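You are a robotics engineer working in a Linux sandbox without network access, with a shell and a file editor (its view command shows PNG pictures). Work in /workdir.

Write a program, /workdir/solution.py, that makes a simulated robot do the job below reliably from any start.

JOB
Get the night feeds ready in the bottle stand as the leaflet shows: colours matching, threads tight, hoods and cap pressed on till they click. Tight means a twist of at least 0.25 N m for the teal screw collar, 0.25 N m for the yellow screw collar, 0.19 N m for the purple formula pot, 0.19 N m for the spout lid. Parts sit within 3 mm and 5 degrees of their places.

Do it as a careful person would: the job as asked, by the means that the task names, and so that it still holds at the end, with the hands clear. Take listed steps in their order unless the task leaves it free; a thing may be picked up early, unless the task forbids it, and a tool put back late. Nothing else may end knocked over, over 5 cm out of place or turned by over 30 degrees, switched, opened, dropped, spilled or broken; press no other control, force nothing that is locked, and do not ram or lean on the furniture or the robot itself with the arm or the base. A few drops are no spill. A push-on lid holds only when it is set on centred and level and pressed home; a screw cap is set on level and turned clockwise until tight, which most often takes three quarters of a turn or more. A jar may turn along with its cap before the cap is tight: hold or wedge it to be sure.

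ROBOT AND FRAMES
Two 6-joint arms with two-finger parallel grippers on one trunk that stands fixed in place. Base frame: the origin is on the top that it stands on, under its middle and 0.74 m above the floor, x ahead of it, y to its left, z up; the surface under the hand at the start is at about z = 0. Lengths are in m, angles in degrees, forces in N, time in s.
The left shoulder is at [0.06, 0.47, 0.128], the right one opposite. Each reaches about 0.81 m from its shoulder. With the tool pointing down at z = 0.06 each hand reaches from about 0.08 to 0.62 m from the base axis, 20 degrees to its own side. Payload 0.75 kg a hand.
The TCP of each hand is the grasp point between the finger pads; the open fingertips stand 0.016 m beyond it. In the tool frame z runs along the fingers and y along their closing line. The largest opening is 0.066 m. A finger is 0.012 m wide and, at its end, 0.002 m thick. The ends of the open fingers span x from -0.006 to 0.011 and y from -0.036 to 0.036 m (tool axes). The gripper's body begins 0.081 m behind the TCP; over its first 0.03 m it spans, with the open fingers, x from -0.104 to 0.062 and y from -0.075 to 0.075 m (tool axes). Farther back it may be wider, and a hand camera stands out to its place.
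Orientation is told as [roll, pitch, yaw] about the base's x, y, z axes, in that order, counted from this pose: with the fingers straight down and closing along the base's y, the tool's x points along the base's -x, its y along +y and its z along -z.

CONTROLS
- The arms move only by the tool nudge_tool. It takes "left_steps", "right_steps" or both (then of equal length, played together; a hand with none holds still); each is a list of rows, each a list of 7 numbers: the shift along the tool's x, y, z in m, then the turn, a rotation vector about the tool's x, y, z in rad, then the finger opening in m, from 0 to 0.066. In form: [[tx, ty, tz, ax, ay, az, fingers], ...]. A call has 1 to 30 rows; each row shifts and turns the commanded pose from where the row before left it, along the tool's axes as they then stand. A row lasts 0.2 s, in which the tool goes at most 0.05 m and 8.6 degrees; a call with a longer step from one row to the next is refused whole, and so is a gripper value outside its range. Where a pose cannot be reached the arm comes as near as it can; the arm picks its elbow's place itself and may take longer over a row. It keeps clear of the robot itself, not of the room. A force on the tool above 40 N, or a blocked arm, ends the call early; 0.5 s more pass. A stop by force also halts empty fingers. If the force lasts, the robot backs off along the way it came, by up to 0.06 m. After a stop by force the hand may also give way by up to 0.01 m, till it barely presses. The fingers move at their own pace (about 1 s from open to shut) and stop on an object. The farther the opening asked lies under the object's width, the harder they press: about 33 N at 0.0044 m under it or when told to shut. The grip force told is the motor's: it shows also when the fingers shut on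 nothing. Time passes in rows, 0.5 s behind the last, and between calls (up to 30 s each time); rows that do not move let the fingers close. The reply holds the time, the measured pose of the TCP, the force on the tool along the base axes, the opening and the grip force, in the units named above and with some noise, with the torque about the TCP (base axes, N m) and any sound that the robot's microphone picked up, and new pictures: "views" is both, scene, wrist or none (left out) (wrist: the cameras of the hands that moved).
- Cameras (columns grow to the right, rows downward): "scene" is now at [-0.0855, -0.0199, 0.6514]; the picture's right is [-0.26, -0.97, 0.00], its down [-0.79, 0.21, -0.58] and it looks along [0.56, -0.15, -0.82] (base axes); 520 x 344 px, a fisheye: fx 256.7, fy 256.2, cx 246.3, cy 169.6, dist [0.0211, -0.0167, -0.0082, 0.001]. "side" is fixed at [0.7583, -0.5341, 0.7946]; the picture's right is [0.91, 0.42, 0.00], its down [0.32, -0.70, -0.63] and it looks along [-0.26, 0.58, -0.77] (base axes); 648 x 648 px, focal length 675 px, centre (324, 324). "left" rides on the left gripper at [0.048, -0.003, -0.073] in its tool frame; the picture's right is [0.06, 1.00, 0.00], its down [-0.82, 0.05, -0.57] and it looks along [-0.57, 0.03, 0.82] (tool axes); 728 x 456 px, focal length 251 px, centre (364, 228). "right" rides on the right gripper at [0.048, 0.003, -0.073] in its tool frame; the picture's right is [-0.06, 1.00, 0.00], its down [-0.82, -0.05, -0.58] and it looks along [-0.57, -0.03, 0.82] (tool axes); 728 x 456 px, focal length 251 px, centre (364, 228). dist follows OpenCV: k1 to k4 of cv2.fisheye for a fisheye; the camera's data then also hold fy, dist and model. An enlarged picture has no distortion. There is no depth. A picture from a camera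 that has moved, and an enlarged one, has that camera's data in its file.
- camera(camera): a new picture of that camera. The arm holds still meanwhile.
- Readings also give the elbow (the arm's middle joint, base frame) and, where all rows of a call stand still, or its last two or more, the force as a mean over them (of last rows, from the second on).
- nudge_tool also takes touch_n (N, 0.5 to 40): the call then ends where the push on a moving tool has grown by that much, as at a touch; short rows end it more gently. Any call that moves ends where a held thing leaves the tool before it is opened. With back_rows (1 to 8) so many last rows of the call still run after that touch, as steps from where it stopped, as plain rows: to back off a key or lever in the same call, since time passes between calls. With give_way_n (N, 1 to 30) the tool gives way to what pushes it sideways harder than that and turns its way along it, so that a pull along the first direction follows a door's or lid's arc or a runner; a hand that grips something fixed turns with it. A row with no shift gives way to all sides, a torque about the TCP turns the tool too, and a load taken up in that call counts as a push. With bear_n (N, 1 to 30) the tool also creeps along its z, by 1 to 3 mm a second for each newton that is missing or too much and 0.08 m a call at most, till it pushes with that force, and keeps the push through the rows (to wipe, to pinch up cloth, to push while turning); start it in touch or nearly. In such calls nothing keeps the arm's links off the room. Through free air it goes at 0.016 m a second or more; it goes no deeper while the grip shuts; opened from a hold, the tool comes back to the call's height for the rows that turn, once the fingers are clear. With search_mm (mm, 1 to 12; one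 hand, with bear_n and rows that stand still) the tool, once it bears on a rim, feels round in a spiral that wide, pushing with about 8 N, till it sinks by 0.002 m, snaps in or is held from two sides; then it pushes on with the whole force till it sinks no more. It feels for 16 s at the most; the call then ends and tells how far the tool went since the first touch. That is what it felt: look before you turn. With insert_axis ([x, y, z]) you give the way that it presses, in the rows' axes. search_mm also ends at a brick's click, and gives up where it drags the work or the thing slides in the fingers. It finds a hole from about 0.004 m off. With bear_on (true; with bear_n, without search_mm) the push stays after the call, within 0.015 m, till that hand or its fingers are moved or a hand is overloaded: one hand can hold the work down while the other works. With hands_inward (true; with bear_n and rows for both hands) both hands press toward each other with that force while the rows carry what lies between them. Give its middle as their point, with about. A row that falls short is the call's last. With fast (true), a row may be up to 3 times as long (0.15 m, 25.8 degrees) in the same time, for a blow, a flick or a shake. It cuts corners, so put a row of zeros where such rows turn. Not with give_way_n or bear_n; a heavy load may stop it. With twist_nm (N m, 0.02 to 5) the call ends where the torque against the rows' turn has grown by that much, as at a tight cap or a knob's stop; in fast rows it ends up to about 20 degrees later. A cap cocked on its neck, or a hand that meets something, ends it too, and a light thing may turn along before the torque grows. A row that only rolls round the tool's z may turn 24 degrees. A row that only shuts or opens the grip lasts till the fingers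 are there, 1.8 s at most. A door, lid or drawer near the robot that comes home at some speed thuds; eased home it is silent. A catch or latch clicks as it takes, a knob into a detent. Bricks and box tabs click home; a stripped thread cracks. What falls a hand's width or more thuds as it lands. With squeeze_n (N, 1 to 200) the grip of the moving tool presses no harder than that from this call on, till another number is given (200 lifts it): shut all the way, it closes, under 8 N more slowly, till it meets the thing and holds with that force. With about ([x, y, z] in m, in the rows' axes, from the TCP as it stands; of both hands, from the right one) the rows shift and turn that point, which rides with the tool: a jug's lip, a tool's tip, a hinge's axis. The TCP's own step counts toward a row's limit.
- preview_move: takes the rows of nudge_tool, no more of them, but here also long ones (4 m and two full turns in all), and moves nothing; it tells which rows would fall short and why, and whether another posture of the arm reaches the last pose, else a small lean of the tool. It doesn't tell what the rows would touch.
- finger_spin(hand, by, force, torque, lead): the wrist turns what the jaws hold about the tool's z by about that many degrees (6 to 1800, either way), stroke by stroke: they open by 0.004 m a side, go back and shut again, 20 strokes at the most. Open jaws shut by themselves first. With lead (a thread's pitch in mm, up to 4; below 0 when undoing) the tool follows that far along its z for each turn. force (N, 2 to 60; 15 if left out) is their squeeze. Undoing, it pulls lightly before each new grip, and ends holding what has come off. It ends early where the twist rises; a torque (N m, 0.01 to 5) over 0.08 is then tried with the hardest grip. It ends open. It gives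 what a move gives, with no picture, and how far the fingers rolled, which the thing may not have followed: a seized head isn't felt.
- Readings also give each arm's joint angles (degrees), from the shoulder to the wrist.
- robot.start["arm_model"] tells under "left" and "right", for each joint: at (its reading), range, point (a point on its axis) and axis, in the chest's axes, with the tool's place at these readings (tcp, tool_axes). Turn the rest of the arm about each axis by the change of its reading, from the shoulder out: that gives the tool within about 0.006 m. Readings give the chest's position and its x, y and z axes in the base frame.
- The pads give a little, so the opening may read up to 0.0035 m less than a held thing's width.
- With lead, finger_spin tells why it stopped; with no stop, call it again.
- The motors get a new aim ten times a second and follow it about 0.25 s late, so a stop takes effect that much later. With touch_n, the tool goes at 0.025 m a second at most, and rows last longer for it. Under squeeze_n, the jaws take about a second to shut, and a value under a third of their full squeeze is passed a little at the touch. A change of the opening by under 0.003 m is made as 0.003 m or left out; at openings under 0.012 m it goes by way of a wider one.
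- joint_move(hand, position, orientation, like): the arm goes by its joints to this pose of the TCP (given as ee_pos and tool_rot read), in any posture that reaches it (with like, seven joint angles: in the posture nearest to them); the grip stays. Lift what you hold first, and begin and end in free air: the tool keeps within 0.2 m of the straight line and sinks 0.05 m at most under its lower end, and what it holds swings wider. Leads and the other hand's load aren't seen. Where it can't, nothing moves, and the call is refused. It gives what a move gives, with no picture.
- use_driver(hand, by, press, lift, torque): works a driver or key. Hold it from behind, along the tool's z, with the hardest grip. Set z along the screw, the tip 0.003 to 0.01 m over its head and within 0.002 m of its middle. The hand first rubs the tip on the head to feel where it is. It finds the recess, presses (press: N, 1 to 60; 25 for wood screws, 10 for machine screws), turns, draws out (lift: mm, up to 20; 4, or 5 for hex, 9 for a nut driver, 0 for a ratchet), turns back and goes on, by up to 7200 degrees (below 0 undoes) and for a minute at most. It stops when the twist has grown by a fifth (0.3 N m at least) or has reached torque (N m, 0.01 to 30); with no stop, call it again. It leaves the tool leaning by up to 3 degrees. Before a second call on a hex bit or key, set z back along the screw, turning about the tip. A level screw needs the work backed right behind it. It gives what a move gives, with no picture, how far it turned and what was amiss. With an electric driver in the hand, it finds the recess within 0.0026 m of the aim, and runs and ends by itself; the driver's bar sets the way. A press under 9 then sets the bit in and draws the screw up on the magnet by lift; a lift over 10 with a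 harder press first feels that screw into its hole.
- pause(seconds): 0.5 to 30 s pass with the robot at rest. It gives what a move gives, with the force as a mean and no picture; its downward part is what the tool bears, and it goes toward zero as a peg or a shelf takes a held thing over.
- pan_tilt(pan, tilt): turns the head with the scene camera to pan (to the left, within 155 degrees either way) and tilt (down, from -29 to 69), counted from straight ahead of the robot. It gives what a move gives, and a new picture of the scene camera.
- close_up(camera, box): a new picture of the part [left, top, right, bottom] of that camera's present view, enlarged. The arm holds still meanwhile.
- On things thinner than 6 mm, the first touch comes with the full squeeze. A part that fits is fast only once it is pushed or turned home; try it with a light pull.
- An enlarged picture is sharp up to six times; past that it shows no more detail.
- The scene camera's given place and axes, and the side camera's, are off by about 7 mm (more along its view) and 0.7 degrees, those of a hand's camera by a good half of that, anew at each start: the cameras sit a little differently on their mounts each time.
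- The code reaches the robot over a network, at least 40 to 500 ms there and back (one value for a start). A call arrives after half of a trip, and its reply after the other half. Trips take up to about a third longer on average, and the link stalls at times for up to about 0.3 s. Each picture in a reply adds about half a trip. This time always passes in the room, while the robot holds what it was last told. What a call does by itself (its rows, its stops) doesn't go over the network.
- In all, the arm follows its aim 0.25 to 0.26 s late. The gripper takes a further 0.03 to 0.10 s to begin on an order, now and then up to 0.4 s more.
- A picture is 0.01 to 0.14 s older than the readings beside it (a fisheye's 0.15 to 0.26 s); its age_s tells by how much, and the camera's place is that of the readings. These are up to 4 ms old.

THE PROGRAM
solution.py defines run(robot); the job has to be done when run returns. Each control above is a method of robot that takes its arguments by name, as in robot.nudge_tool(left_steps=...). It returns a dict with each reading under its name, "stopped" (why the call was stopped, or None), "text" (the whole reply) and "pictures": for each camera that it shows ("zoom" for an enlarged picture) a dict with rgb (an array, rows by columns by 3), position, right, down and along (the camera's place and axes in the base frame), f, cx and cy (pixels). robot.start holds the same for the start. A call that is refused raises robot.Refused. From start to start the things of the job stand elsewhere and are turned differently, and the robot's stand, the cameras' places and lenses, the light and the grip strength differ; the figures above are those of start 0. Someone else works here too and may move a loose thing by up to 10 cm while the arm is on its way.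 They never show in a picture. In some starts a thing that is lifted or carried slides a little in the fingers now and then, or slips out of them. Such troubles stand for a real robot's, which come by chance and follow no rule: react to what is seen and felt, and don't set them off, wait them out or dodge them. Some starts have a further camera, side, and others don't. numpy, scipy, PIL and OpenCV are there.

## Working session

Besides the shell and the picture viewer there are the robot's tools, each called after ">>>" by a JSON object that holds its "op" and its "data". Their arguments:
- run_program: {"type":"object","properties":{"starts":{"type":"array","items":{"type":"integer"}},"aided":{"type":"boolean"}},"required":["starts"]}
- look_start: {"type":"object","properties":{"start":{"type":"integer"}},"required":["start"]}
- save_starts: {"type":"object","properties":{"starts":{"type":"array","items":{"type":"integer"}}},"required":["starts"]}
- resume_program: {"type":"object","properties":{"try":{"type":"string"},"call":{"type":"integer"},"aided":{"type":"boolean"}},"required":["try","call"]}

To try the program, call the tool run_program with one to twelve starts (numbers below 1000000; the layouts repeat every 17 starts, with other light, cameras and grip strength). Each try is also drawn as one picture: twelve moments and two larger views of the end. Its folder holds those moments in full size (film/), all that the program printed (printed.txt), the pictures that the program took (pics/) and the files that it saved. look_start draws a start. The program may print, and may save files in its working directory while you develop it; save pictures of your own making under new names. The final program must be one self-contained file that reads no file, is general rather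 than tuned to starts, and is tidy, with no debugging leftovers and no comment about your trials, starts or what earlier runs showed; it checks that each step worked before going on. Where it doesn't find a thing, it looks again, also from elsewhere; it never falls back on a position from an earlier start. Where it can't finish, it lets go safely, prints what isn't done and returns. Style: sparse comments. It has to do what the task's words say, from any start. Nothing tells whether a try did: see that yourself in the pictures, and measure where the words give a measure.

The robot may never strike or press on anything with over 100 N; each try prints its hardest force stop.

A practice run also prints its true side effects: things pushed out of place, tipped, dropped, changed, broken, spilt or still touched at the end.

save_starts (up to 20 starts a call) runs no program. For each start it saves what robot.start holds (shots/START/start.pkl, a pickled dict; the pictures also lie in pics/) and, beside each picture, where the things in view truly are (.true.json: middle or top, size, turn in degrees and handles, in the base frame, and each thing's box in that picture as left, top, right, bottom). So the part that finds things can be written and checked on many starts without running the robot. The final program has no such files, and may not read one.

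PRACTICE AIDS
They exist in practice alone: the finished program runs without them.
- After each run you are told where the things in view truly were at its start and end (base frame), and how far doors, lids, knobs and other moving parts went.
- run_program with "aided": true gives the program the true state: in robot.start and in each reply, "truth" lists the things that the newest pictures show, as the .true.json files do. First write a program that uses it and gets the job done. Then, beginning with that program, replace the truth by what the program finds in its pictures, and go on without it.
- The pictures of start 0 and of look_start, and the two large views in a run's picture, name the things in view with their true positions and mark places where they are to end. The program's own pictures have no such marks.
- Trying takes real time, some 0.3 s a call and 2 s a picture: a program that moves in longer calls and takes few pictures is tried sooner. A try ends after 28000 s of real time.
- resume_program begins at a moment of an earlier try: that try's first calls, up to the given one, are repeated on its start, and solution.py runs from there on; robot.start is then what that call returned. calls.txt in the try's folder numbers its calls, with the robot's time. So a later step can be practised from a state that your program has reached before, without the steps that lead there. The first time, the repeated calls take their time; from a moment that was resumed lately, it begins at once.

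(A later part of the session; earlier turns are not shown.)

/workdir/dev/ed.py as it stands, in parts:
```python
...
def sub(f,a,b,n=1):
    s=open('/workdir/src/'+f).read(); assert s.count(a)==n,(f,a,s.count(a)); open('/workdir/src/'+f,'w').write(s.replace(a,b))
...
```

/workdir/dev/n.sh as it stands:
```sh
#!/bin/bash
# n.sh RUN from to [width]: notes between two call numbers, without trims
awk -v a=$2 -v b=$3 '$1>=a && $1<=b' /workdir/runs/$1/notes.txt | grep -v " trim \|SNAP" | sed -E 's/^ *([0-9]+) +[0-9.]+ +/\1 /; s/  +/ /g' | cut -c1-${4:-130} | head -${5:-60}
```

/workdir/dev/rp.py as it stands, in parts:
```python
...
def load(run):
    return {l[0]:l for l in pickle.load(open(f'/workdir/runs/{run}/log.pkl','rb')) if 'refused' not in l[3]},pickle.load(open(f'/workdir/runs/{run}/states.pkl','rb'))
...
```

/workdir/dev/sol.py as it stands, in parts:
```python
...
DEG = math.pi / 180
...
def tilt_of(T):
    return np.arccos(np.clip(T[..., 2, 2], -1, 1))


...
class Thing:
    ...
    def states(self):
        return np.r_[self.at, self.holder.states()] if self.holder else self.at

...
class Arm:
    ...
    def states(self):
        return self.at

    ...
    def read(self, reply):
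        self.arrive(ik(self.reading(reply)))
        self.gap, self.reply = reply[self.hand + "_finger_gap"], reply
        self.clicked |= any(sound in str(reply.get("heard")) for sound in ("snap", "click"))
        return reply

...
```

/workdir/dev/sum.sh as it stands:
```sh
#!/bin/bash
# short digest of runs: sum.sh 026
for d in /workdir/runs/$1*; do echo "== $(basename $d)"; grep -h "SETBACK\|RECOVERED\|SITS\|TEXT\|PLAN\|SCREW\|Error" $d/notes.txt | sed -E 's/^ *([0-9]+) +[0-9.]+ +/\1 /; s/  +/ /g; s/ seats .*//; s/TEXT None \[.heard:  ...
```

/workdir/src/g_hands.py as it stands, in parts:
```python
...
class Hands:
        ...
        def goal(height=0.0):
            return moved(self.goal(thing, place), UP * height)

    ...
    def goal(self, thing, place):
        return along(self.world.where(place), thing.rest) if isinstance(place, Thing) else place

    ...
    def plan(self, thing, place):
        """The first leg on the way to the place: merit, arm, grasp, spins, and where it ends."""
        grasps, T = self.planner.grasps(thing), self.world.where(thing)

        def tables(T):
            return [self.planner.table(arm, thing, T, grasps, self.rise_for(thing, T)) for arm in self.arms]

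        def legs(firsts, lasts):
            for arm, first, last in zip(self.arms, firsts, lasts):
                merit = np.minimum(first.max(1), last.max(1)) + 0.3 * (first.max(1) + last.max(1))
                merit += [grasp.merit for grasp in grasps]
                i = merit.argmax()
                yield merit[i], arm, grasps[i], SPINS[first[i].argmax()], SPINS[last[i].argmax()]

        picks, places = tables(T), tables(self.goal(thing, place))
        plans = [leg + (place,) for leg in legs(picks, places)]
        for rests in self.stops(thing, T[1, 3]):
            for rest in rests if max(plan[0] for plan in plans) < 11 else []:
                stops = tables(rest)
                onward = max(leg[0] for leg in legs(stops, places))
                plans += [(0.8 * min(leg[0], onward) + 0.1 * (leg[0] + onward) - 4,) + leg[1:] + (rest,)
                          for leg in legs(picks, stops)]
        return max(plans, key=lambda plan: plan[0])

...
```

View /workdir/runs/038_start71/film.png

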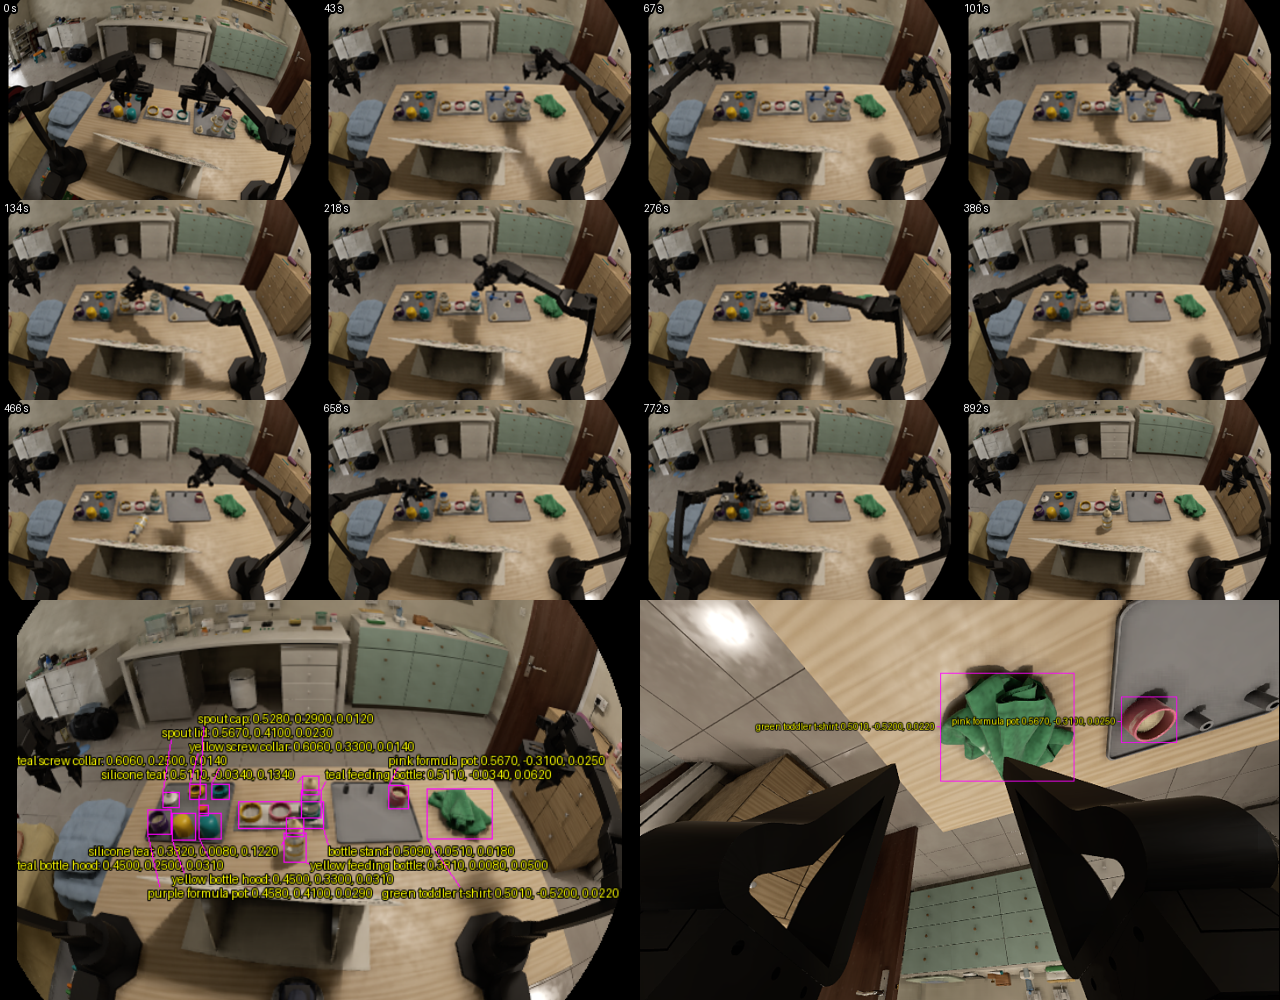

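```bash
cd /workdir/dev && ./sum.sh 038_start71 | tr '|' '\n' | cut -c1-160 | head -40; ./n.sh 038_start71 298 480 150 400 | grep -v "look" | head -80
```

```text
== 038_start71
265 RECOVERED astray ['yellow bottle', 'blue vent']
265:bottle l75 w40 flip 16
=[1.5 -0.1 0.2] 0.1
290:vent l90 w42 flip stop 11
293 SETBACK ('yellow', 'vent') the blue vent is not where it was
298 RECOVERED astray []
298:vent l60 w23 flip 20
=[5.3 0.6 26.6] 4.9
327 SETBACK ('yellow', 'vent') the blue vent does not sit on the yellow bottle
332 RECOVERED astray []
332:teat l130 w42 flip stop 3
354:teat l90 w42 16
414 SETBACK ('yellow', 'teat') the cream teat does not go down
416 TEXT stopped in row 13 (left hand): the force on the tool changed by as much as was asked; the commanded pose now lies on the row's line, as far a
418 RECOVERED astray []
418:teat l30 w31 25
=[0.4 0.7 69.7] 0.4
443:bottle l35 w54 24
470 RECOVERED astray []
298 RECOVERED astray [] seats [('teal bottle', 'teal ring'), ('yellow bottle', 'yellow ring'), ('blue vent', 'teal bottle'), ('cream teat', 'blue vent
298 bottle UNSEEN s0.84/55 t0.0 [504.4 149.7 62.1] | vent UNSEEN s0.84/104 t76.0 [390.5 54.0 13.3]
298 PLAN blue vent left 60 w23 flip 20.0
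302 glide 29.1 left [1.0 -0.9 0.6] f [0.6 -0.7 2.8]
304 glide 29.3 left [0.8 -0.4 -0.6] f [-5.2 7.2 0.9]
306 grip 0.012 {'squeeze_n': 15} 0.0213 14.2
307 glide 30.0 left [0.8 -1.0 1.2] f [-0.8 -0.1 -5.3]
313 glide 68.2 left [-0.1 1.0 1.2] f [1.7 -0.9 2.2]
315 watch vent s0.84/35 t0.2 [504.3 149.8 93.8] | bottle s0.83/110 t2.3 [504.2 150.1 61.9] 
321 glide 12.9 left [-0.3 0.5 -3.0] f [0.3 0.5 4.5]
326 glide 60.2 left [-0.6 0.4 2.0] f [8.4 -4.1 -2.6]
327 SITS blue vent [5.3 0.6 26.6] 4.9
327 SETBACK ('yellow', 'vent') the blue vent does not sit on the yellow bottle
332 RECOVERED astray [] seats [('teal bottle', 'teal ring'), ('yellow bottle', 'yellow ring'), ('blue vent', 'yellow bottle'), ('blue vent', 'teal bot
332 bottle UNSEEN s0.83/55 t0.2 [503.9 149.8 62.3] | vent UNSEEN s0.83/25 t0.2 [504.0 149.7 84.7]
332 PLAN cream teat left 130 w42 flip stop 3.0
336 glide 29.2 left [0.3 -0.4 0.8] f [10.4 -12.4 -1.2]
338 glide 29.3 left [1.8 -1.2 1.5] f [1.0 -0.2 2.1]
341 grip 0.031000000000000003 {'squeeze_n': 3} 0.0364 7.5
342 glide 30.0 left [0.5 -1.1 -0.8] f [0.4 -0.3 -4.3]
347 glide 24.7 left [-0.7 -0.1 1.2] f [1.4 -0.6 3.1]
349 glide 5.9 left [-0.6 1.8 -2.4] f [3.1 -2.5 5.7]
353 glide 60.0 left [-0.3 -0.8 -0.2] f [-8.0 10.4 -1.6]
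354 PLAN cream teat left 90 w42 16.0
359 glide 30.7 left [0.3 -0.1 -0.2] f [0.3 0.1 2.8]
361 glide 30.5 left [0.5 -0.7 0.0] f [-5.6 5.8 1.9]
363 grip 0.031000000000000003 {'squeeze_n': 3} 0.0353 0.5
364 glide 30.0 left [-0.1 1.7 -0.5] f [0.2 1.3 -5.3]
371 glide 13.5 left [0.2 -0.1 1.9] f [-8.8 1.6 2.8]
373 watch teat s0.81/54 t1.3 [504.4 149.6 147.9] | vent UNSEEN s0.00/5 t0.3 [504.2 149.5 84.5] 
375 glide 10.4 left [-0.1 0.2 -2.5] f [-9.9 2.4 5.3]
376 glide 8.0 left [-0.6 0.3 -7.8] f [-9.7 2.8 8.6]
378 stroke -1 off [-1.2 0.1 0.3] f [-1.4 0.3 14.5] -0.06 -0.01 0.0389
380 glide 9.8 left [0.2 0.4 2.7] f [8.8 -2.3 -5.0]
382 watch teat s0.82/61 t0.1 [503.1 150.1 147.4] | vent UNSEEN s0.00/5 t0.1 [503.7 149.8 84.4] 
385 glide 11.0 left [-0.9 0.2 -2.2] f [-6.0 1.7 5.4]
386 glide 7.7 left [-0.6 0.0 -7.4] f [-2.4 0.6 8.3]
388 stroke 0 off [-0.3 -0.3 -0.4] f [-3.5 0.1 11.8] -0.03 0.0 0.0389
390 glide 10.3 left [-0.3 0.4 -0.4] f [5.4 -1.1 -5.0]
392 watch teat s0.83/60 t0.1 [504.8 150.2 150.3] | vent UNSEEN s0.00/6 t0.2 [504.2 150.1 84.2] 
393 glide 12.1 left [-0.8 0.6 -2.9] f [-0.0 0.7 5.9]
394 glide 8.4 left [-0.6 0.4 -8.0] f [-8.7 1.8 10.1]
396 stroke -1 off [-1.4 0.1 0.3] f [2.8 -1.3 13.6] -0.07 0.0 0.0389
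398 glide 9.5 left [1.0 0.1 1.1] f [12.4 -3.8 -5.1]
400 watch teat s0.83/62 t0.3 [503.0 151.1 148.3] | vent UNSEEN s0.00/6 t0.2 [504.0 150.1 84.2] 
402 glide 10.2 left [-0.3 0.2 -2.9] f [-9.9 3.2 6.4]
403 glide 8.4 left [-0.7 0.5 -8.0] f [-9.9 3.6 9.5]
405 stroke 0 off [-0.7 -0.2 0.3] f [-3.6 1.7 12.8] -0.04 0.04 0.0389
407 glide 9.5 left [-0.8 0.5 -1.3] f [4.0 -0.4 -5.1]
409 watch teat s0.82/46 t1.2 [504.7 149.3 150.2] | vent UNSEEN s0.00/6 t0.2 [504.1 149.7 84.1] 
410 glide 12.1 left [-1.0 1.3 -2.7] f [-4.0 1.6 6.0]
411 glide 8.4 left [-1.1 1.1 -8.3] f [0.8 -0.1 8.6]
413 stroke 0 off [-1.3 -0.3 0.1] f [0.3 -0.4 13.7] -0.07 -0.04 0.0386
414 SETBACK ('yellow', 'teat') the cream teat does not go down
415 glide 40.0 left [-0.6 0.5 1.0] f [5.8 -1.7 -4.5]
416 TEXT stopped in row 13 (left hand): the force on the tool changed by as much as was asked; the commanded pose now lies on the row's line, as far a
418 RECOVERED astray [] seats [('teal bottle', 'teal ring'), ('yellow bottle', 'yellow ring'), ('blue vent', 'yellow bottle'), ('blue vent', 'teal bot
418 bottle s0.84/114 t0.1 [503.5 149.8 62.4] | teat s0.51/63 t0.9 [505.0 149.2 141.0]
418 PLAN cream teat left 30 w31 25.0
422 glide 33.0 left [1.9 0.0 -0.1] f [0.8 -0.1 3.2]
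425 glide 29.9 left [-0.2 -0.8 1.8] f [-8.7 6.0 -1.0]
427 grip 0.0198 {'squeeze_n': 3} 0.0283 2.0
428 glide 30.0 left [0.7 -0.5 1.2] f [0.1 0.7 -5.2]
433 glide 14.5 left [-0.9 -0.3 0.5] f [2.1 -0.6 3.7]
435 watch teat s0.85/16 t0.8 [504.5 150.4 149.5] | vent UNSEEN s0.86/13 t0.2 [503.7 150.1 84.5] 
437 glide 9.9 left [-0.6 0.3 -1.1] f [0.9 -0.7 4.2]
438 glide 6.6 left [-1.0 0.5 -0.8] f [1.6 -0.6 4.1]
442 glide 60.0 left [-0.0 -1.0 0.8] f [9.6 -6.2 0.8]
443 SITS cream teat [0.4 0.7 69.7] 0.4
443 PLAN yellow bottle left 35 w54 24.0
447 glide 30.0 left [0.5 -0.9 -0.1] f [-7.5 5.1 -0.5]
449 glide 30.5 left [0.0 -0.0 -0.2] f [-8.7 5.3 0.1]
451 grip 0.043 {'squeeze_n': 25} 0.0518 22.8
452 glide 30.9 left [-0.8 -0.4 0.3] f [0.6 -0.8 -5.6]
457 glide 23.1 left [-1.8 -0.2 0.6] f [1.3 -1.0 2.9]
460 glide 5.7 left [-1.1 -0.3 -3.1] f [1.0 0.6 5.2]
464 glide 60.0 left [-0.7 0.5 -0.1] f [6.4 -8.6 -0.8]
470 RECOVERED astray [] seats [('teal bottle', 'teal ring'), ('blue vent', 'yellow bottle'), ('blue vent', 'teal bottle'), ('cream teat', 'blue vent')
470 
```

```bash
cd /workdir && cat src/f_plan.py; sed -n 1,142p src/b_shapes.py
```

```text
# ---------------------------------------------------------------- planning

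FINGERTIP = MM * np.array([2.5, 0, 16])
BACK_OFF = 0.06
SPIN_STEP = 4 * DEG
SPINS = np.arange(90) * SPIN_STEP

# For each kind: how low the fingertips reach on it (mm), its width there (mm), the least and greatest
# angle between the fingers and its axis, and for tight places a smaller play of the open fingers (mm).
HOLDS = {
    "bottle": [(89, 40, 0, 80), (58, 54, 20, 80), (36, 54, 50, 130)],
    "vent": [(74, 23, 0, 80), (67.5, 42, 90, 130), (28, 7.6, 55, 75), (38, 7.6, 80, 130)],
    "teat": [(4.5, 30.8, 0, 75), (-2, 42, 80, 130)],
    "collar": [(3, 55.4, 0, 70), (1, 55.4, 80, 180)],
    "hood": [(18, 56, 0, 70), (14, 56, 80, 180)],
    "base pot": [(25.5, 54, 0, 70), (25.5, 54, 40, 60, 8)],
    "top pot": [(34, 54, 0, 70), (18, 54, 50, 70)],
    "lid": [(11.3, 54, 0, 70), (31.5, 20.8, 0, 50), (8, 54, 80, 180)],
    "cap": [(5, 28, 0, 70), (3, 28, 80, 180)],
}


class Grasp:
    """T is the tool's pose in the frame of the thing."""

    def __init__(self, low, width, angle, flipped, play=20):
        self.width, self.angle = width, angle
        self.opening = min(width + play * MM, 2.7 * width, OPEN)
        self.least = max(width - 8.5 * MM, width / 2)
        R, s = lean(0, angle) @ rot_about(2, math.pi * flipped), math.sin(angle)
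        self.T = pose(R, np.array([8 * MM * s, 0, low + 4.7 * MM * s]) - R @ FINGERTIP)
        self.merit = -abs(angle / DEG - 35) / 15 - 2 * flipped - (width > 0.05) - (play < 20)


class Poke(Grasp):
    """Shut fingers whose lower tip is at this height on the thing's axis."""

    def __init__(self, height, angle):
        super().__init__(0, 0, angle, 0)
        self.T, self.opening = moved(self.T, UP * height - apply(self.T, FINGER_OUTLINE[2:3])[0]), 0.0


class Planner:
    def __init__(self, world, arms):
        self.world, self.arms = world, arms
        self.whim, self.dice = 0.0, np.random.default_rng(0)

    def grasps(self, thing):
        """Holds on the thing or on what is screwed to it, where nothing wider is in the way.
        The camera has to see a bottle's bands, which do not show from above."""
        tower, found = self.world.tower(thing), []
        for part, T in tower:
            if part is thing or part.fast and part.kind in ("collar", "top pot", "lid"):
                for low, width, least, most, *play in HOLDS[part.kind]:
                    low, width = low * MM + T[2, 3], width * MM
                    if all(2 * other.shape.radius_at(low + up * MM - U[2, 3]) < width + MM
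                           for other, U in tower if other is not part for up in range(0, 26, 2)):
                        angles = [a for a in range(least, most + 1, 5) if a <= 80 or a % 10 == 0]
                        found += [Grasp(low, width, a * DEG, flipped, *play) for a in angles for flipped in (0, 1)
                                  if not (flipped and a < 70 and thing.kind == "bottle")]
        return found

    def clearance(self, arm, q, gap, but=(), close=(), laden=False, alone=False):
        """For each row of q the distance from everything, up to 4 cm. Things named close may be
        grazed. Room is left for the leaflet on its easel and for clutter beyond the trays."""
        centres, radii = arm.spheres(q, gap, laden)
        x, y, z = np.moveaxis(centres, -1, 0)
        things = [(thing, self.world.where(thing)) for thing in self.world.known()]
        middle = np.mean([T[1, 3] for thing, T in things if thing.kind == "ring"] or [0.0])
        front = np.maximum(0.86 * (x - 0.293 - 0.11 * np.abs(y) + 0.6 * z), z - 0.27)
        leaflet = np.hypot(np.maximum(front, 0), np.maximum(np.abs(y - 0.025) - 0.285, 0))
        clutter = np.maximum(z - 0.065, 0.47 - np.abs(y - middle))
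        floor = z - np.where(radii < 4 * MM, TRAY_FLOOR - 4 * MM, 6 * MM)
        room = np.minimum(np.min([leaflet, clutter, floor], 0) - radii, 0.04)
        for thing, T in things:
            if thing not in but and thing.root().holder is not arm:
                points = apply(inv(T), centres)
                near = norm(points - thing.shape.middle) < thing.shape.bound + radii + 0.04
                distance = thing.shape.distance(points[near]) - radii[np.nonzero(near)[1]]
                room[near] = np.minimum(room[near], distance + 8 * MM * (thing in close))
        if alone:
            return room.min(1)
        return np.minimum(room.min(1), self.apart((centres, radii), arm.other, arm.other.q, arm.other.gap) - 5 * MM)

    def apart(self, spheres, arm, q, gap):
        """For each pose of the spheres their distance from an arm."""
        (centres, radii), (theirs, sizes) = spheres, arm.spheres(q[None], gap)
        distance = np.full(centres.shape[:2], 0.1)
        near = norm(centres - theirs[0].mean(0)) < 0.45
        distance[near] = (cdist(centres[near], theirs[0]) - sizes).min(1) - radii[np.nonzero(near)[1]]
        return distance.min(1)

    def table(self, arm, thing, T, grasps, rise):
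        """How good each grasp is at each spin, for the thing at T and raised; -inf where unfit.
        After a setback some whim is added, so that the next attempt differs."""
        tower, close = [part for part, _ in self.world.tower(thing)], self.world.column(T)
        merit = np.full((len(grasps), len(SPINS)), -np.inf)
        for row, grasp in zip(merit, grasps):
            tools = spun(T, SPINS) @ grasp.T
            q = arm.solve(np.stack([tools, along(tools, -BACK_OFF / 2), along(tools, -BACK_OFF)]
                                   + [moved(tools, UP * rise * share) for share in (0.5, 1) if rise]))
            slack = leeway(q).min(0)
            fit = np.nonzero((slack > 0) & (np.abs(q - q[0]).max((0, 2)) < 60 * DEG))[0]
            if len(fit):
                room = self.clearance(arm, q[:, fit].reshape(-1, 6), grasp.opening, tower, close, alone=True)
                room = room.reshape(len(q), -1).min(0) / MM
                ease = (np.minimum(slack[fit] / DEG, 16) / 3 - np.abs(q[0, fit, 3:]).sum(1) / (90 * DEG)
                        - 8 * np.abs(tools[fit, 2, 1]))
                row[fit] = np.where(room > 1, 4 * np.log(np.clip(room, 1, 14)) + ease, -np.inf)
        whims = self.dice.normal(size=(len(grasps), 1)) + np.cos(3 * SPINS + self.dice.uniform(0, math.tau))
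        return merit + self.whim * whims

    def pairing(self, jar, jar_pose, cap, cap_pose):
        """The best way for one hand to hold the jar while the other swings the cap round: a merit,
        arm, grasp and spin for either hand, and the angle of the swing."""
        holds = [Grasp(low * MM, 54 * MM, angle * DEG, 0) for angle in (50, 60, 70, 80)
                 for low in ((58, 36) if jar.kind == "bottle" else (22,))]
        low, width, _, _ = HOLDS[cap.kind][0]
        turns = [Grasp(low * MM, width * MM, angle * DEG, 0) for angle in range(20, 51, 5)]
        best = (-np.inf, None, None, 0)
        for holder, turner in (self.arms, self.arms[::-1]):
            holding, turning = self.table(holder, jar, jar_pose, holds, 0), self.table(turner, cap, cap_pose, turns, 0)
            hands = [turner.spheres(turner.solve(spun(cap_pose, SPINS[row > 0]) @ grasp.T), OPEN)
                     for grasp, row in zip(turns, turning)]
            for i, j in zip(*np.unravel_index(np.argsort(-holding, None)[:44:2], holding.shape)):
                if holding[i, j] < 5:
                    break
                q = holder.solve(spun(jar_pose, SPINS[j]) @ holds[i].T)
                for grasp, row, hand in zip(turns, turning.copy(), hands):
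                    row[row > 0] = np.minimum(row[row > 0], self.apart(hand, holder, q, OPEN) / MM - 6)
                    worst = row
                    for steps in range(1, 31):
                        worst = np.minimum(worst, np.roll(row, steps))
                        merit = min(worst.max(), 12) + 0.5 * holding[i, j] + 6 * math.log(steps) + grasp.merit
                        if worst.max() > 4 and steps > 7 and merit > best[0]:
                            best = (merit, (holder, holds[i], SPINS[j]), (turner, grasp, SPINS[worst.argmax()]),
                                    steps * SPIN_STEP)
        return best

    def stretch(self, a, b, level):
        """Joint angles from a to b; with level, the tool takes the shortest turn."""
        shares = np.linspace(0, 1, 2 + int(mileage(np.array([a, b]))[-1] / 0.015))
        if not level:
            return a + shares[:, None] * (b - a)
        A, B = [pose(rot_about(2, -q[0])) @ fk(q) for q in (a, b)]
        return ik(pose(rot_about(2, a[0] + shares * (b[0] - a[0]))) @ blend(A, B, shares))

    def route(self, arm, goal, gap, margin):
        """A clear path to these joint angles, or None. Pots and loose towers stay upright on it."""
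        thing, ends = arm.held, np.array([arm.q, goal])
        laden = thing is not None
        upright = laden and ("pot" in thing.kind or len(self.world.tower(thing)) > 1)
        most_tilt = tilt_of(arm.tool(ends) @ thing.T).max() + 10 * DEG if upright else None
        end_room = np.minimum(self.clearance(arm, ends, gap, laden=laden), margin) - 2 * MM
        end_slack = min(leeway(ends).min(), 0) - 6 * DEG

        def fits(q):
            tools = arm.tool(q)
            far = norm(tools[:, None, :3, 3] - arm.tool(ends)[:, :3, 3])
            needed = np.minimum((end_room + 7 * margin * far).min(1), margin)
            good = (leeway(q) > end_slack) & (self.clearance(arm, q, gap, laden=laden) > needed)
            return good & (tilt_of(tools @ thing.T) < most_tilt) if upright else good

        def link(a, b):
            for level in (True, False):
                path = self.stretch(a, b, level)
                if np.abs(np.diff(path, axis=0)).max() < 14 * DEG and fits(path).all():
                    return path
            return None

        def detours(q):
            T, waist = fk(q), rot_about(2, q[0])
            shifts = [waist @ [-back, aside, up] for up in (0.03, 0.07, 0.13, 0.2) for back in (0, 0.06, 0.14)
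                      for aside in (0, -0.08, 0.08)]
            shifts += [-back * T[:3, 2] + UP * up for back in (0.04, 0.09) for up in (0, 0.05)]
            turned = [pose(rot_about(2, turn) @ T[:3, :3], T[:3, 3]) for turn in (0, -0.7, 0.7)]
            q = ik(np.array([moved(V, shift) for V in turned for shift in shifts]))
            return q[(leeway(q) > 0) & fits(q)]

        direct = link(*ends)
        if direct is not None:
            return direct
        nodes = np.vstack([ends, detours(arm.q), detours(goal)])
        tips, links = fk(nodes)[:, :3, 3], {}
        cost = np.maximum(cdist(tips, tips), 0.2 * cdist(nodes, nodes, "chebyshev")) + 0.04
        while len(links) < 700:
            total, before = dijkstra(cost, indices=0, return_predecessors=True)
            if total[1] == np.inf:
                break
            legs = [(before[1], 1)]
            while legs[0][0]:
                legs.insert(0, (before[legs[0][0]], legs[0][0]))
            for i, j in legs:
                if (i, j) not in links:
                    links[i, j] = link(nodes[i], nodes[j])
                cost[i, j] = np.inf if links[i, j] is None else 0.7 * cost[i, j]
            if all(links[leg] is not None for leg in legs):
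                return np.vstack([links[leg] for leg in legs])
        return None
# ---------------------------------------------------------------- the parts

class Shape:
    """A solid of revolution. Its rows (radius mm, height mm, flags) run outward along the foot,
    up the outside and in over the top. 'e' marks a visible crease, 'v' an edge too vague to
    go by; 'x' gives the following strip another colour than the part's."""

    def __init__(self, rows):
        self.points = MM * np.array([row[:2] for row in rows], float)
        flags = [row[2] if len(row) > 2 else "" for row in rows]
        self.crease = np.array(["e" in f for f in flags])
        self.vague = np.array(["v" in f for f in flags])
        self.own = np.array(["x" not in f for f in flags[:-1]])
        step = np.diff(self.points, axis=0)
        self.length = norm(step)
        self.normal = np.c_[step[:, 1], -step[:, 0]] / self.length[:, None]
        self.radius, self.height = self.points.max(0)
        self.middle = UP * self.height / 2
        self.bound = math.hypot(self.radius, self.height / 2)
        outer = self.normal[:, 0] > 1e-3
        low, high = self.points[:-1][outer], self.points[1:][outer]
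        self.drums = np.c_[np.maximum(low[:, 0], high[:, 0]), low[:, 1], high[:, 1]]
        levels = np.r_[0.0, np.linspace(0, self.height, 2 + int(self.height / 0.02)),
                       self.drums[self.drums[:, 0].argmax(), 1]]
        radii = [self.radius_at(z) for z in levels]
        radii[0] /= 2
        a = np.arange(10) * math.pi / 5
        self.skin = np.vstack([np.c_[r * np.cos(a), r * np.sin(a), z + 0 * a]
                               for r, z in zip(radii, levels)])

    def radius_at(self, z):
        r, low, high = self.drums.T
        return r[(low - MM <= z) & (z <= high + MM)].max(initial=0)

    def distance(self, points):
        """Signed distance of points (own frame) from the filled solid."""
        r, z = norm(points[:, :2])[:, None], points[:, 2:]
        radius, low, high = self.drums.T
        dr, dz = r - radius, np.maximum(low - z, z - high)
        outside = np.hypot(np.maximum(dr, 0), np.maximum(dz, 0))
        return (outside + np.minimum(np.maximum(dr, dz), 0)).min(1)

    def cast(self, eye, rays):
        """Depth and strip of the nearest hit of each ray (own frame)."""
        p, (nr, nz) = self.points[:-1], self.normal.T
        k = nr * p[:, 0] + nz * (p[:, 1] - eye[2])
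        dx, dy, dz = rays[:, 0:1], rays[:, 1:2], rays[:, 2:3]
        a = nr ** 2 * (dx * dx + dy * dy) - (nz * dz) ** 2
        b = nr ** 2 * (dx * eye[0] + dy * eye[1]) + k * nz * dz
        c = nr ** 2 * (eye[:2] @ eye[:2]) - k ** 2
        with np.errstate(all="ignore"):
            root = np.where(np.abs(nr) < 1e-6, 0.0, np.sqrt(b * b - a * c))
            t = np.stack([(-b - root) / a, (-b + root) / a])
            x, y, z = eye[0] + t * dx, eye[1] + t * dy, eye[2] + t * dz - p[:, 1]
            r = np.hypot(x, y)
            run, off = z * nr - (r - p[:, 0]) * nz, z * nz + (r - p[:, 0]) * nr
            hit = ((t > 0) & (run >= 0) & (run <= self.length) & (np.abs(off) < 1e-6)
                   & (nr * (x * dx + y * dy) + nz * dz * r < 0))
        t = np.where(hit, t, np.inf).min(0)
        return t.min(1), t.argmin(1)

    def edges(self, eye, step):
        """Points and tangents of the outline and the creases as seen from the eye (own frame)."""
        p, n = self.points, self.normal
        rho, phi = max(norm(eye[:2]), 1e-6), math.atan2(eye[1], eye[0])
        facing = n[:, 1] * (eye[2] - p[:-1, 1]) - n[:, 0] * p[:-1, 0]
        points, tangents = [], []
        for i, (r, z) in enumerate(p):
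            before, after = max(i - 1, 0), min(i, len(n) - 1)
            if r < 1e-4 or self.vague[i] or not (self.own[before] or self.own[after]):
                continue
            count = max(12, int(2 * math.pi * r / step))
            a = (np.arange(count) + 0.5) * 2 * math.pi / count
            f0, f1 = [n[k, 0] * rho * np.cos(a) + facing[k] for k in (before, after)]
            convex = n[before, 0] * n[after, 1] - n[before, 1] * n[after, 0] > -1e-9
            keep = (f0 * f1 < 0) & convex
            if self.crease[i] or self.own[before] != self.own[after]:
                keep |= (f0 > 0) & (f1 > 0)
            a = a[keep] + phi
            points.append(np.c_[r * np.cos(a), r * np.sin(a), z + 0 * a])
            tangents.append(np.c_[-np.sin(a), np.cos(a), 0 * a])
        for i in np.nonzero((n[:, 0] > 1e-3) & self.own)[0]:
            cosine, count = -facing[i] / (n[i, 0] * rho), int(self.length[i] / step + 0.6)
            if abs(cosine) >= 1 or count == 0:
                continue
            r, z = (p[i] + (np.arange(count)[:, None] + 0.5) / count * (p[i + 1] - p[i])).T
            for a in (phi + math.acos(cosine), phi - math.acos(cosine)):
                c, s = math.cos(a), math.sin(a)
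                points.append(np.c_[r * c, r * s, z])
                tangents.append(np.tile([-n[i, 1] * c, -n[i, 1] * s, n[i, 0]], (count, 1)))
        return np.vstack(points), np.vstack(tangents)


SHAPES = {kind: Shape(rows) for kind, rows in {
    "ring": [(28, 0), (31.9, 0), (31.9, 19.6), (28.9, 19.6), (27.7, 18.4, "e"), (27.7, 0.1, "x"),
             (0, 0.1)],
    "peg": [(0, 0), (8, 0), (8, 35, "e"), (4.5, 35, "x"), (4.5, 1, "x"), (0, 1)],
    "bottle": [(0, 0, "x"), (24, 0, "x"), (27, 3, "x"), (27, 23.1), (27, 31.2, "x"), (27, 64.3),
               (27, 73.3, "x"), (27, 76, "x"), (25, 81, "x"), (20, 86, "x"), (20, 100, "x"),
               (18, 100, "x"), (18, 86, "x"), (0, 3)],
    "vent": [(0, 0), (2, 0), (3.8, 4), (3.8, 62), (14, 62), (16.5, 66), (16.5, 68.5), (21, 68.5),
             (21, 71), (11.5, 71), (11.5, 79.4), (9.9, 81), (0, 81)],
    "teat": [(12, 0), (21, 0), (21, 2.6), (15.4, 2.6), (15.4, 12.3), (13.6, 18.2), (7.4, 23.7),
             (5.1, 28.2), (5.1, 30.5), (5.8, 35.3), (3.5, 40), (0, 40)],
    "collar": [(22, 0), (27.7, 0), (27.7, 11.4), (24.4, 11.4), (24.4, 19, "e"), (16.1, 19, "e"),
               (16.1, 17)],
    "hood": [(25, 0), (28, 0), (28, 32.4), (25.4, 45.1), (18.1, 52.3), (13, 53.5), (0, 54)],
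    "base pot": [(0, 0), (27, 0), (27, 42, "e"), (24.7, 42, "e"), (24.7, 20, "xv"), (0, 27)],
    "top pot": [(0, 0, "x"), (23, 0, "x"), (23, 8, "x"), (27, 8.1), (27, 50, "e"), (24.5, 50, "e"),
                (24.5, 29, "xv"), (0, 35)],
    "lid": [(0, 0, "x"), (23, 0, "x"), (23, 8, "x"), (27, 8.1), (27, 18.2, "e"), (18.7, 24.6),
            (10.4, 31), (10.4, 38, "e"), (7.5, 38, "e"), (7.5, 28)],
    "cap": [(11, 0), (14, 0), (14, 14.4), (12.6, 16), (0, 16)],
}.items()}
GLASS = SimpleNamespace(colour="clear", shape=Shape([
    (0, 0), (24, 0, "e"), (27, 3), (27, 76), (25, 81), (20, 86, "e"), (20, 100, "e"), (18, 100), (18, 86)]))
END_FOR_END = pose(rot_about(1, math.pi), UP * 96 * MM)

# What each kind sits on, and the height of its foot over that one's (mm): where it may first
# touch, where it comes to rest, and where it is when screwed or pressed home.
SEATS = {kind: (below, touch * MM, rest * MM, home * MM) for kind, below, touch, rest, home in [
    ("bottle", "ring", 19.6, 0, 0), ("vent", "bottle", 38, 31.5, 31.5), ("teat", "vent", 81, 71, 71),
    ("collar", "bottle", 105, 94, 88), ("hood", "collar", 19, 12.3, 11.2),
    ("base pot", "ring", 19.6, 0, 0), ("top pot", "base pot", 42, 38, 34),
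    ("lid", "top pot", 50, 46, 42), ("cap", "lid", 38, 30, 28)]}
PITCH, PLUG = 3 * MM, 65 * MM

# Windows of hue (middle, half width), saturation and brightness, with the trays at grey 110.
COLOURS = {
    "teal": (181, 20, 0.33, 2, 22, 999), "yellow": (43.5, 9, 0.55, 2, 40, 999),
    "pink": (351, 18, 0.30, 0.85, 30, 999), "purple": (274, 32, 0.25, 2, 20, 999),
    "orange": (24, 8, 0.66, 2, 50, 999), "blue": (214, 16, 0.40, 2, 25, 999),
    "cream": (46, 7, 0.16, 0.47, 70, 999), "white": (0, 999, -1, 0.17, 135, 999),
    "grey": (0, 999, -1, 0.19, -99, 150), "shaded cream": (42, 14, 0.10, 0.62, 40, 999),
    "shaded white": (0, 999, -1, 0.30, 40, 999), "wood": (33, 12, 0.14, 0.7, 30, 999),
    "shaded teal": (184, 30, 0.14, 2, 2, 999), "shaded purple": (270, 45, 0.13, 2, 2, 999),
    "shaded yellow": (45, 12, 0.42, 2, 12, 999), "shaded pink": (348, 24, 0.18, 0.9, 10, 999),
    "shaded blue": (214, 28, 0.11, 2, 5, 999), "shaded orange": (22, 11, 0.5, 2, 15, 999),
    "clear": (0, 999, 2, 2, 0, 0), "shaded clear": (0, 999, -1, 2, -99, 999),
}
```

```bash
cd /workdir/dev && python - <<'E'
from ed import *
sub('f_plan.py',"        self.width, self.angle = width, angle\n","        self.low, self.width, self.angle = low, width, angle\n") if False else None
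E
cat ed.py; grep -n "\.angle" ../src/*.py; python - <<'E'
import pickle,sys
sys.path.insert(0,'/workdir/dev')
E
cat rec.py | head -120
```

```text
import re
def sub(f,a,b,n=1):
    s=open('/workdir/src/'+f).read(); assert s.count(a)==n,(f,a,s.count(a)); open('/workdir/src/'+f,'w').write(s.replace(a,b))
def between(f,a,b,new):
    s=open('/workdir/src/'+f).read(); assert s.count(a)==1,(a,s.count(a)); i=s.index(a); j=s.index(b,i) if b else len(s); open('/workdir/src/'+f,'w').write(s[:i]+new+s[j:])
../src/f_plan.py:29:        self.width, self.angle = width, angle
import pickle, time, cv2, io, base64, zlib, traceback
np.set_printoptions(precision=1, suppress=True, linewidth=200, formatter={'float':lambda v:f'{v:.1f}'})
STATE=None
class Rec:
    def __init__(s, robot):
        s.r=robot; s.start=robot.start; s.Refused=robot.Refused; s.log=[]; s.n=0; s.states={}; s.truth=[]; s.t=0; s.est={}
        s.log.append((0,'start',{},s.strip(robot.start),0))
    def strip(s,r):
        d=dict(r); d['pictures']={c:{k:(v if k!='rgb' else cv2.imencode('.png',v)[1]) for k,v in p.items()} for c,p in r.get('pictures',{}).items()}
        return d
    def __getattr__(s,name):
        f=getattr(s.r,name)
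        def g(**kw):
            t=time.time(); s.n+=1
            try: r=f(**kw)
            except s.r.Refused as e:
                s.n-=1; s.log.append((s.n,name,kw,{'refused':str(e)},time.time()-t)); raise
            s.log.append((s.n,name,kw,s.strip(r),time.time()-t)); s.t=r.get('time_s',s.t)
            if r.get('pictures'): s.truth=r.get('truth') or []
            extra=[l for l in r['text'].split('\n') if not l.startswith(('time_s','left_','right_','left joints','right joints','chest','head pan','taken','stops so far'))]
            if name!='close_up' and (extra or r['stopped']): note('   TEXT',r['stopped'],extra)
            return r
        return g
    def save(s):
        pickle.dump(s.log,open('log.pkl','wb')); pickle.dump(s.states,open('states.pkl','wb')); pickle.dump(s.est,open('est.pkl','wb'))
        open('notes.txt','w').write('\n'.join(NOTES)+'\n')
NOTES=[]; REC=None
def note(*a): NOTES.append(f'{REC.n:4d} {REC.t:6.1f} '+' '.join(str(x) for x in a))
class Pk(pickle.Pickler):
    def persistent_id(s,o):
        if o is REC: return ('rec',)
        if isinstance(o,type) and o.__name__ in globals() and o is globals()[o.__name__] and not o.__module__.startswith(('numpy','scipy')): return ('g',o.__name__)
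        if isinstance(o,Shape): return ('shape',[k for k,v in SHAPES.items() if v is o][0])
        if isinstance(o,np.ndarray) and o.size>100000: return ('none',)
class Un(pickle.Unpickler):
    def persistent_load(s,p): return {'rec':lambda:REC,'g':lambda:globals()[p[1]],'shape':lambda:SHAPES[p[1]],'none':lambda:None}[p[0]]()
def dumps(o): b=io.BytesIO(); Pk(b).dump(o); return zlib.compress(b.getvalue())
def loads(b): return Un(io.BytesIO(zlib.decompress(b))).load()
def snap(label,o): REC.states[label]=(REC.n,dumps(o)); note('SNAP',label)
Arm.outlooks=2; Arm.laden=False; Thing.turned=0.; Thing.score=property(lambda s:s.__dict__.get('score',1.0*(s.T is not None)),lambda s,v:s.__dict__.__setitem__('score',v))
def _ws(s,d):
    s.__dict__.update(d)
    if s.wood is not None and len(s.wood)<len(TABLE_GRID): s.wood=np.pad(s.wood,((len(TABLE_GRID)-len(s.wood),0),(0,0)),constant_values=.8)
World.__setstate__=_ws
def restore():
    n,b=pickle.loads(base64.b64decode(STATE)); REC.n=n; o=loads(b); HH[:]=[x for x in (list(o) if isinstance(o,tuple) else [o,getattr(o,'H',None),getattr(o,'hands',None)]) if isinstance(x,Hands)][:1]; return o
TRUE={'teal bottle':'teal feeding bottle','yellow bottle':'yellow feeding bottle','blue vent':'vent tube','cream teat':'silicone teat','pink base pot':'pink formula pot','purple top pot':'purple formula pot','teal collar':'teal screw collar','yellow collar':'yellow screw collar','teal hood':'teal bottle hood','yellow hood':'yellow bottle hood','white lid':'spout lid','orange cap':'spout cap'}
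def true_of(world,t):
    T=world.where(t); m=T[:3,:3]@t.shape.middle+T[:3,3]
    c=[x for x in REC.truth if x['name']==TRUE.get(t.name)]
    return (m,min(c,key=lambda x:norm(np.array(x['centre'])-m))) if c else (m,None)
def report(world,things):
    out=[]
    for t in things:
        if t is None or t.T is None: continue
        m,x=true_of(world,t); s=getattr(t,'sighting',None)
        out.append(f"{t.name.split()[-1]}{'' if t.seen else ' UNSEEN'} s{s.support if s else 0:.2f}/{s.edges if s else 0} t{tilt_of(world.where(t))/DEG:.1f}"+(f" true{[round(v*1000) for v in x['centre']]} err{(m-x['centre'])/MM} T{x['tilt']} y{x['yaw']:.0f}" if x else f" {m/MM}"))
    return ' | '.join(out)
FOCUS=[]; HH=[]
def instrument():
    init=Hands.__init__
    def init2(s,*a): init(s,*a); HH[:]=[s]
    Hands.__init__=init2
    look,glide,grip,plan=Arm.look,Arm.glide,Arm.grip,Hands.plan
    def look2(s,*a,**k):
        s.H=HH[0] if HH else None; before=dumps(s); r=look(s,*a,**k); REC.est[REC.n]=before
        note('  look',report(s.world,FOCUS),'MISSED' if any(t.missed for t in s.world.things) else '',*[t.name for t in s.world.things if t.missed]); return r
    def glide2(s,T,*a,**k):
        d=norm((T-s.tool())[:3,3]); r=glide(s,T,*a,**k); note('  glide',round(d/MM,1),'left',(T-s.tool())[:3,3]/MM,'f',np.array(r.get(s.hand+'_mean force',r[s.hand+'_ft_force']))); return r
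    def grip2(s,o,**k):
        r=grip(s,o,**k); note('  grip',o,k,s.gap,r[s.hand+'_gripper_force']); return r
    def plan2(s,thing,goal,*a,**k):
        r=plan(s,thing,goal,*a,**k); FOCUS[:]=[thing]+([goal] if isinstance(goal,Thing) else [])
        note('PLAN',thing.name,r[1].hand,round(r[2].angle/DEG),f'w{r[2].width/MM:.0f}','flip' if r[2].T[2,0]>1e-6 else '','stop' if r[5] is not goal else '',np.round(r[0])); return r
    screw,follow,seat=Hands.screw,Arm.follow,Hands.seat
    def screw2(s,cap,jar,*a,**k):
        FOCUS[:]=[cap,jar]; r=s.planner.pairing(jar,s.world.where(jar),cap,s.world.where(cap))
        note('SCREW',cap.name,np.round(r[0]),[(x[0].hand,round(x[1].angle/DEG),round(x[2]/DEG)) for x in r[1:3] if x],round(r[3]/DEG)); return screw(s,cap,jar,*a,**k)
    def follow2(s,*a,**k):
        T=s.tool(); r=follow(s,*a,**k)
        if 'twist_nm' in k or k.get('wrench') is not None:
            note('  stroke',round(offset(s.tool()@inv(T))[5]/DEG),'off',(s.tool()-T)[:3,3]/MM,'f',np.array(r.get(s.hand+'_mean force',r[s.hand+'_ft_force'])),r['left_wrist_torque'][2],r['right_wrist_torque'][2],s.gap)
        return r
    def seat2(s,thing,*a,**k):
        s.__dict__.pop('sitting',0)
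        try: return seat(s,thing,*a,**k)
        finally:
            if hasattr(s,'sitting'): note('SITS',thing.name,s.sitting[:3,3]/MM,round(tilt_of(s.sitting)/DEG,1))
    Hands.screw,Arm.follow,Hands.seat=screw2,follow2,seat2
    watch=Hands.watch
    def watch2(s,thing):
        before=dumps((s,thing)); watch(s,thing); REC.est[REC.n]=before; note('  watch',report(s.world,FOCUS),'MISSED' if any(t.missed for t in s.world.things) else '',*[t.name for t in s.world.things if t.missed])
    Hands.watch=watch2
    trim=Arm.trim_to; press=Hands.press
    def press2(s,cap): FOCUS[:]=[cap,cap.root()]; note('PRESS',cap.name); return press(s,cap)
    Hands.press=press2
    def trim2(s,T,point,slack):
        a=s.miss(T,point,slack)*slack; c=apply(inv(s.tool()),point[None]); r=trim(s,T,point,slack); b=s.miss(T,apply(s.tool(),c)[0],slack)*slack
        note('  trim',a[:3]/MM,a[3:]/DEG,'->',b[:3]/MM,b[3:]/DEG,s.side); return r
    Arm.trim_to=trim2
    Arm.look,Arm.glide,Arm.grip,Hands.plan=look2,glide2,grip2,plan2
def run(robot):
    global REC
    REC=Rec(robot); instrument()
    try: main(REC)
    except Exception: note(traceback.format_exc()); print(traceback.format_exc()[-600:])
    finally: REC.save()
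```

```bash
cd /workdir/dev && python - <<'E'
from ed import *
sub('f_plan.py',"        self.width, self.angle = width, angle\n","        self.width, self.underneath = width, low < 0\n")
sub('g_hands.py',"""        picks, places = tables(T), tables(self.goal(thing, place))
""","""        picks, places = tables(T), tables(self.goal(thing, place))
        for table in places if isinstance(place, Thing) else []:
            table[[grasp.underneath for grasp in grasps]] = -np.inf
""")
s=open('rec.py').read()
s=s.replace("round(r[2].angle/DEG)","round(180-tilt_of(r[2].T)/DEG)").replace("round(x[1].angle/DEG)","round(180-tilt_of(x[1].T)/DEG)")
open('rec.py','w').write(s)
E
grep -n "angle" dry.py | head; python - <<'E'
import pickle
for r in ['036_start72','036_start74']:
    st=pickle.load(open(f'/workdir/runs/{r}/states.pkl','rb')); print(r,{k:v[0] for k,v in st.items()})
E
```

```text
50:        r=last[0]; print(f"{thing.name.split()[-1]}:{r[1].hand[0]}{r[2].angle/DEG:.0f}w{r[2].width/MM:.0f}{'F' if r[2].T[2,0]>1e-6 else ''}({r[0]:.0f})",end=' ',flush=True); pick(s,arm,thing,g,spin)
52:        r=s.planner.pairing(jar,s.world.where(jar),cap,s.world.where(cap)); print('[',*[f'{x[0].hand[0]}{x[1].angle/DEG:.0f}' for x in r[1:3] if x],round(r[3]/DEG),f'({r[0]:.0f})]',end=' '); screw(s,cap,jar,tw)
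036_start72 {'rec0': 0, 'teal-start-0': 38, 'yellow-start-0': 62, 'teal-vent-0': 87, 'yellow-vent-0': 109, 'teal-teat-0': 135, 'yellow-teat-0': 162, 'yellow-bench-0': 212, 'yellow-collar-0': 233, 'yellow-ring-0': 389, 'teal-bench-0': 415, 'teal-collar-0': 438, 'teal-ring-0': 605, 'teal-hood-0': 632, 'yellow-hood-0': 677, 'pink-start-0': 716, 'pink-bench-0': 778, 'pink-toppot-0': 805, 'pink-lid-0': 980, 'pink-ring-0': 1141, 'pink-cap-0': 1175, 'rec1211': 1211}
036_start74 {'rec0': 0, 'teal-start-0': 38, 'yellow-start-0': 62, 'teal-vent-0': 87, 'yellow-vent-0': 110, 'teal-teat-0': 135, 'yellow-teat-0': 163, 'yellow-bench-0': 188, 'yellow-collar-0': 213, 'yellow-ring-0': 372, 'rec387': 387, 'yellow-ring-1': 422, 'teal-bench-0': 447, 'teal-collar-0': 475, 'teal-ring-0': 644, 'teal-hood-0': 674, 'yellow-hood-0': 729, 'pink-start-0': 769, 'pink-bench-0': 827, 'pink-toppot-0': 851, 'rec856': 856, 'pink-toppot-1': 862, 'pink-lid-0': 1014, 'pink-ring-0': 1177, 'pink-cap-0': 1205, 'rec1244': 1244}
```

```bash
cd /workdir/runs && for d in 02[6-9]_start* 03[0-6]_start*; do [ -f $d/notes.txt ] && awk -v d=$d '/PLAN/{p=$0} /left the tool|slipped out|turned in the fingers/ && /SETBACK/{print d, substr(p,13,60), "|", substr($0,1,140)}' $d/notes.txt; done | sed -E 's/  +/ /g; s/SETBACK//' | cut -c1-170
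```

```text
026_start1 PLAN pink base pot right 35 w54 20.0 | 445 805.2  ('pink', 'bench') the right arm stopped in row 8 (right hand): the held thing left the tool
026_start3 PLAN yellow bottle right 35 w40 stop 20.0 | 69 110.2  ('yellow', 'start') the right arm stopped in row 6 (right hand): the held thing left the tool
026_start3 PLAN blue vent right 75 w23 flip 11.0 | 188 302.3  ('yellow', 'vent') the right arm stopped in row 1 (right hand): the held thing left the tool
026_start3 PLAN teal bottle right 40 w55 23.0 | 658 1063.1  ('teal', 'ring') the right arm stopped in row 7 (right hand): the held thing left the tool
027_start6 PLAN blue vent right 80 w23 flip 15.0 | 158 239.3  ('yellow', 'vent') the right arm stopped in row 1 (right hand): the held thing left the tool
027_start7 PLAN yellow bottle right 30 w40 stop 20.0 | 74 117.7  ('yellow', 'start') the right arm stopped in row 6 (right hand): the held thing left the tool
027_start7 PLAN blue vent right 55 w8 stop 12.0 | 220 402.0  ('yellow', 'vent') the blue vent slipped out
028_start8 PLAN yellow bottle right 30 w40 stop 20.0 | 64 104.8  ('yellow', 'start') the right arm stopped in row 9 (right hand): the held thing left the tool
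030_start48 PLAN teal bottle right 30 w40 24.0 | 35 70.0  ('teal', 'start') the right arm stopped in row 6 (right hand): the held thing left the tool
030_start48 PLAN teal bottle right 40 w40 24.0 | 55 103.8  ('teal', 'start') the right arm stopped in row 7 (right hand): the held thing left the tool
031_start53 PLAN white lid left 30 w21 24.0 | 1009 1839.0  ('pink', 'lid') the left arm stopped in row 22 (left hand): the held thing left the tool
032_start58 PLAN pink base pot left 15 w54 flip 16.0 | 575 1052.2  ('pink', 'start') the left arm stopped in row 6 (left hand): the held thing left the tool
035_start58 PLAN teal bottle right 30 w40 24.0 | 38 75.9  ('teal', 'start') the right arm stopped in row 7 (right hand): the held thing left the tool
035_start68 PLAN teal bottle right 30 w40 24.0 | 47 84.5  ('teal', 'start') the right arm stopped in row 6 (right hand): the held thing left the tool
035_start68 PLAN purple top pot left 25 w54 23.0 | 829 1434.5  ('pink', 'top pot') the left arm stopped in row 6 (left hand): the held thing left the tool
035_start68 PLAN pink base pot left 50 w54 14.0 | 1327 2232.6  ('pink', 'bench') the left arm stopped in row 11 (left hand): the held thing left the tool
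035_start68 PLAN pink base pot left 60 w54 14.0 | 2569 4216.3  ('pink', 'bench') the left arm stopped in row 12 (left hand): the held thing left the tool
035_start68 PLAN pink base pot left 55 w54 14.0 | 2773 4546.7  ('pink', 'ring') the left arm stopped in row 7 (left hand): the held thing left the tool
035_start68 PLAN pink base pot left 55 w54 14.0 | 3523 5747.6  ('pink', 'ring') the left arm stopped in row 12 (left hand): the held thing left the tool
035_start68 PLAN pink base pot left 55 w54 16.0 | 3868 6309.5  ('pink', 'ring') the left arm stopped in row 6 (left hand): the held thing left the tool
035_start68 PLAN pink base pot left 60 w54 16.0 | 4035 6582.1  ('pink', 'ring') the left arm stopped in row 6 (left hand): the held thing left the tool
035_start68 PLAN pink base pot left 55 w54 15.0 | 4129 6739.7  ('pink', 'bench') the left arm stopped in row 6 (left hand): the held thing left the tool
035_start68 PLAN pink base pot left 50 w54 20.0 | 4309 7042.9  ('pink', 'bench') the left arm stopped in row 6 (left hand): the held thing left the tool
036_start71 PLAN yellow bottle left 35 w54 24.0 | 229 423.3  ('yellow', 'bench') the left arm stopped in row 8 (left hand): the held thing left the tool
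036_start71 PLAN purple top pot left 25 w54 22.0 | 783 1379.8  ('pink', 'top pot') the left arm stopped in row 9 (left hand): the held thing left the tool
036_start74 PLAN yellow bottle left 35 w55 24.0 | 387 662.3  ('yellow', 'ring') the left arm stopped in row 11 (left hand): the held thing left the tool
036_start79 PLAN teal bottle right 40 w55 23.0 | 1014 1934.7  ('teal', 'ring') the right arm stopped in row 6 (right hand): the held thing left the tool
036_start80 PLAN cream teat right 40 w31 stop 7.0 | 178 323.1  ('yellow', 'teat') the right arm stopped in row 1 (right hand): the held thing left the tool
```

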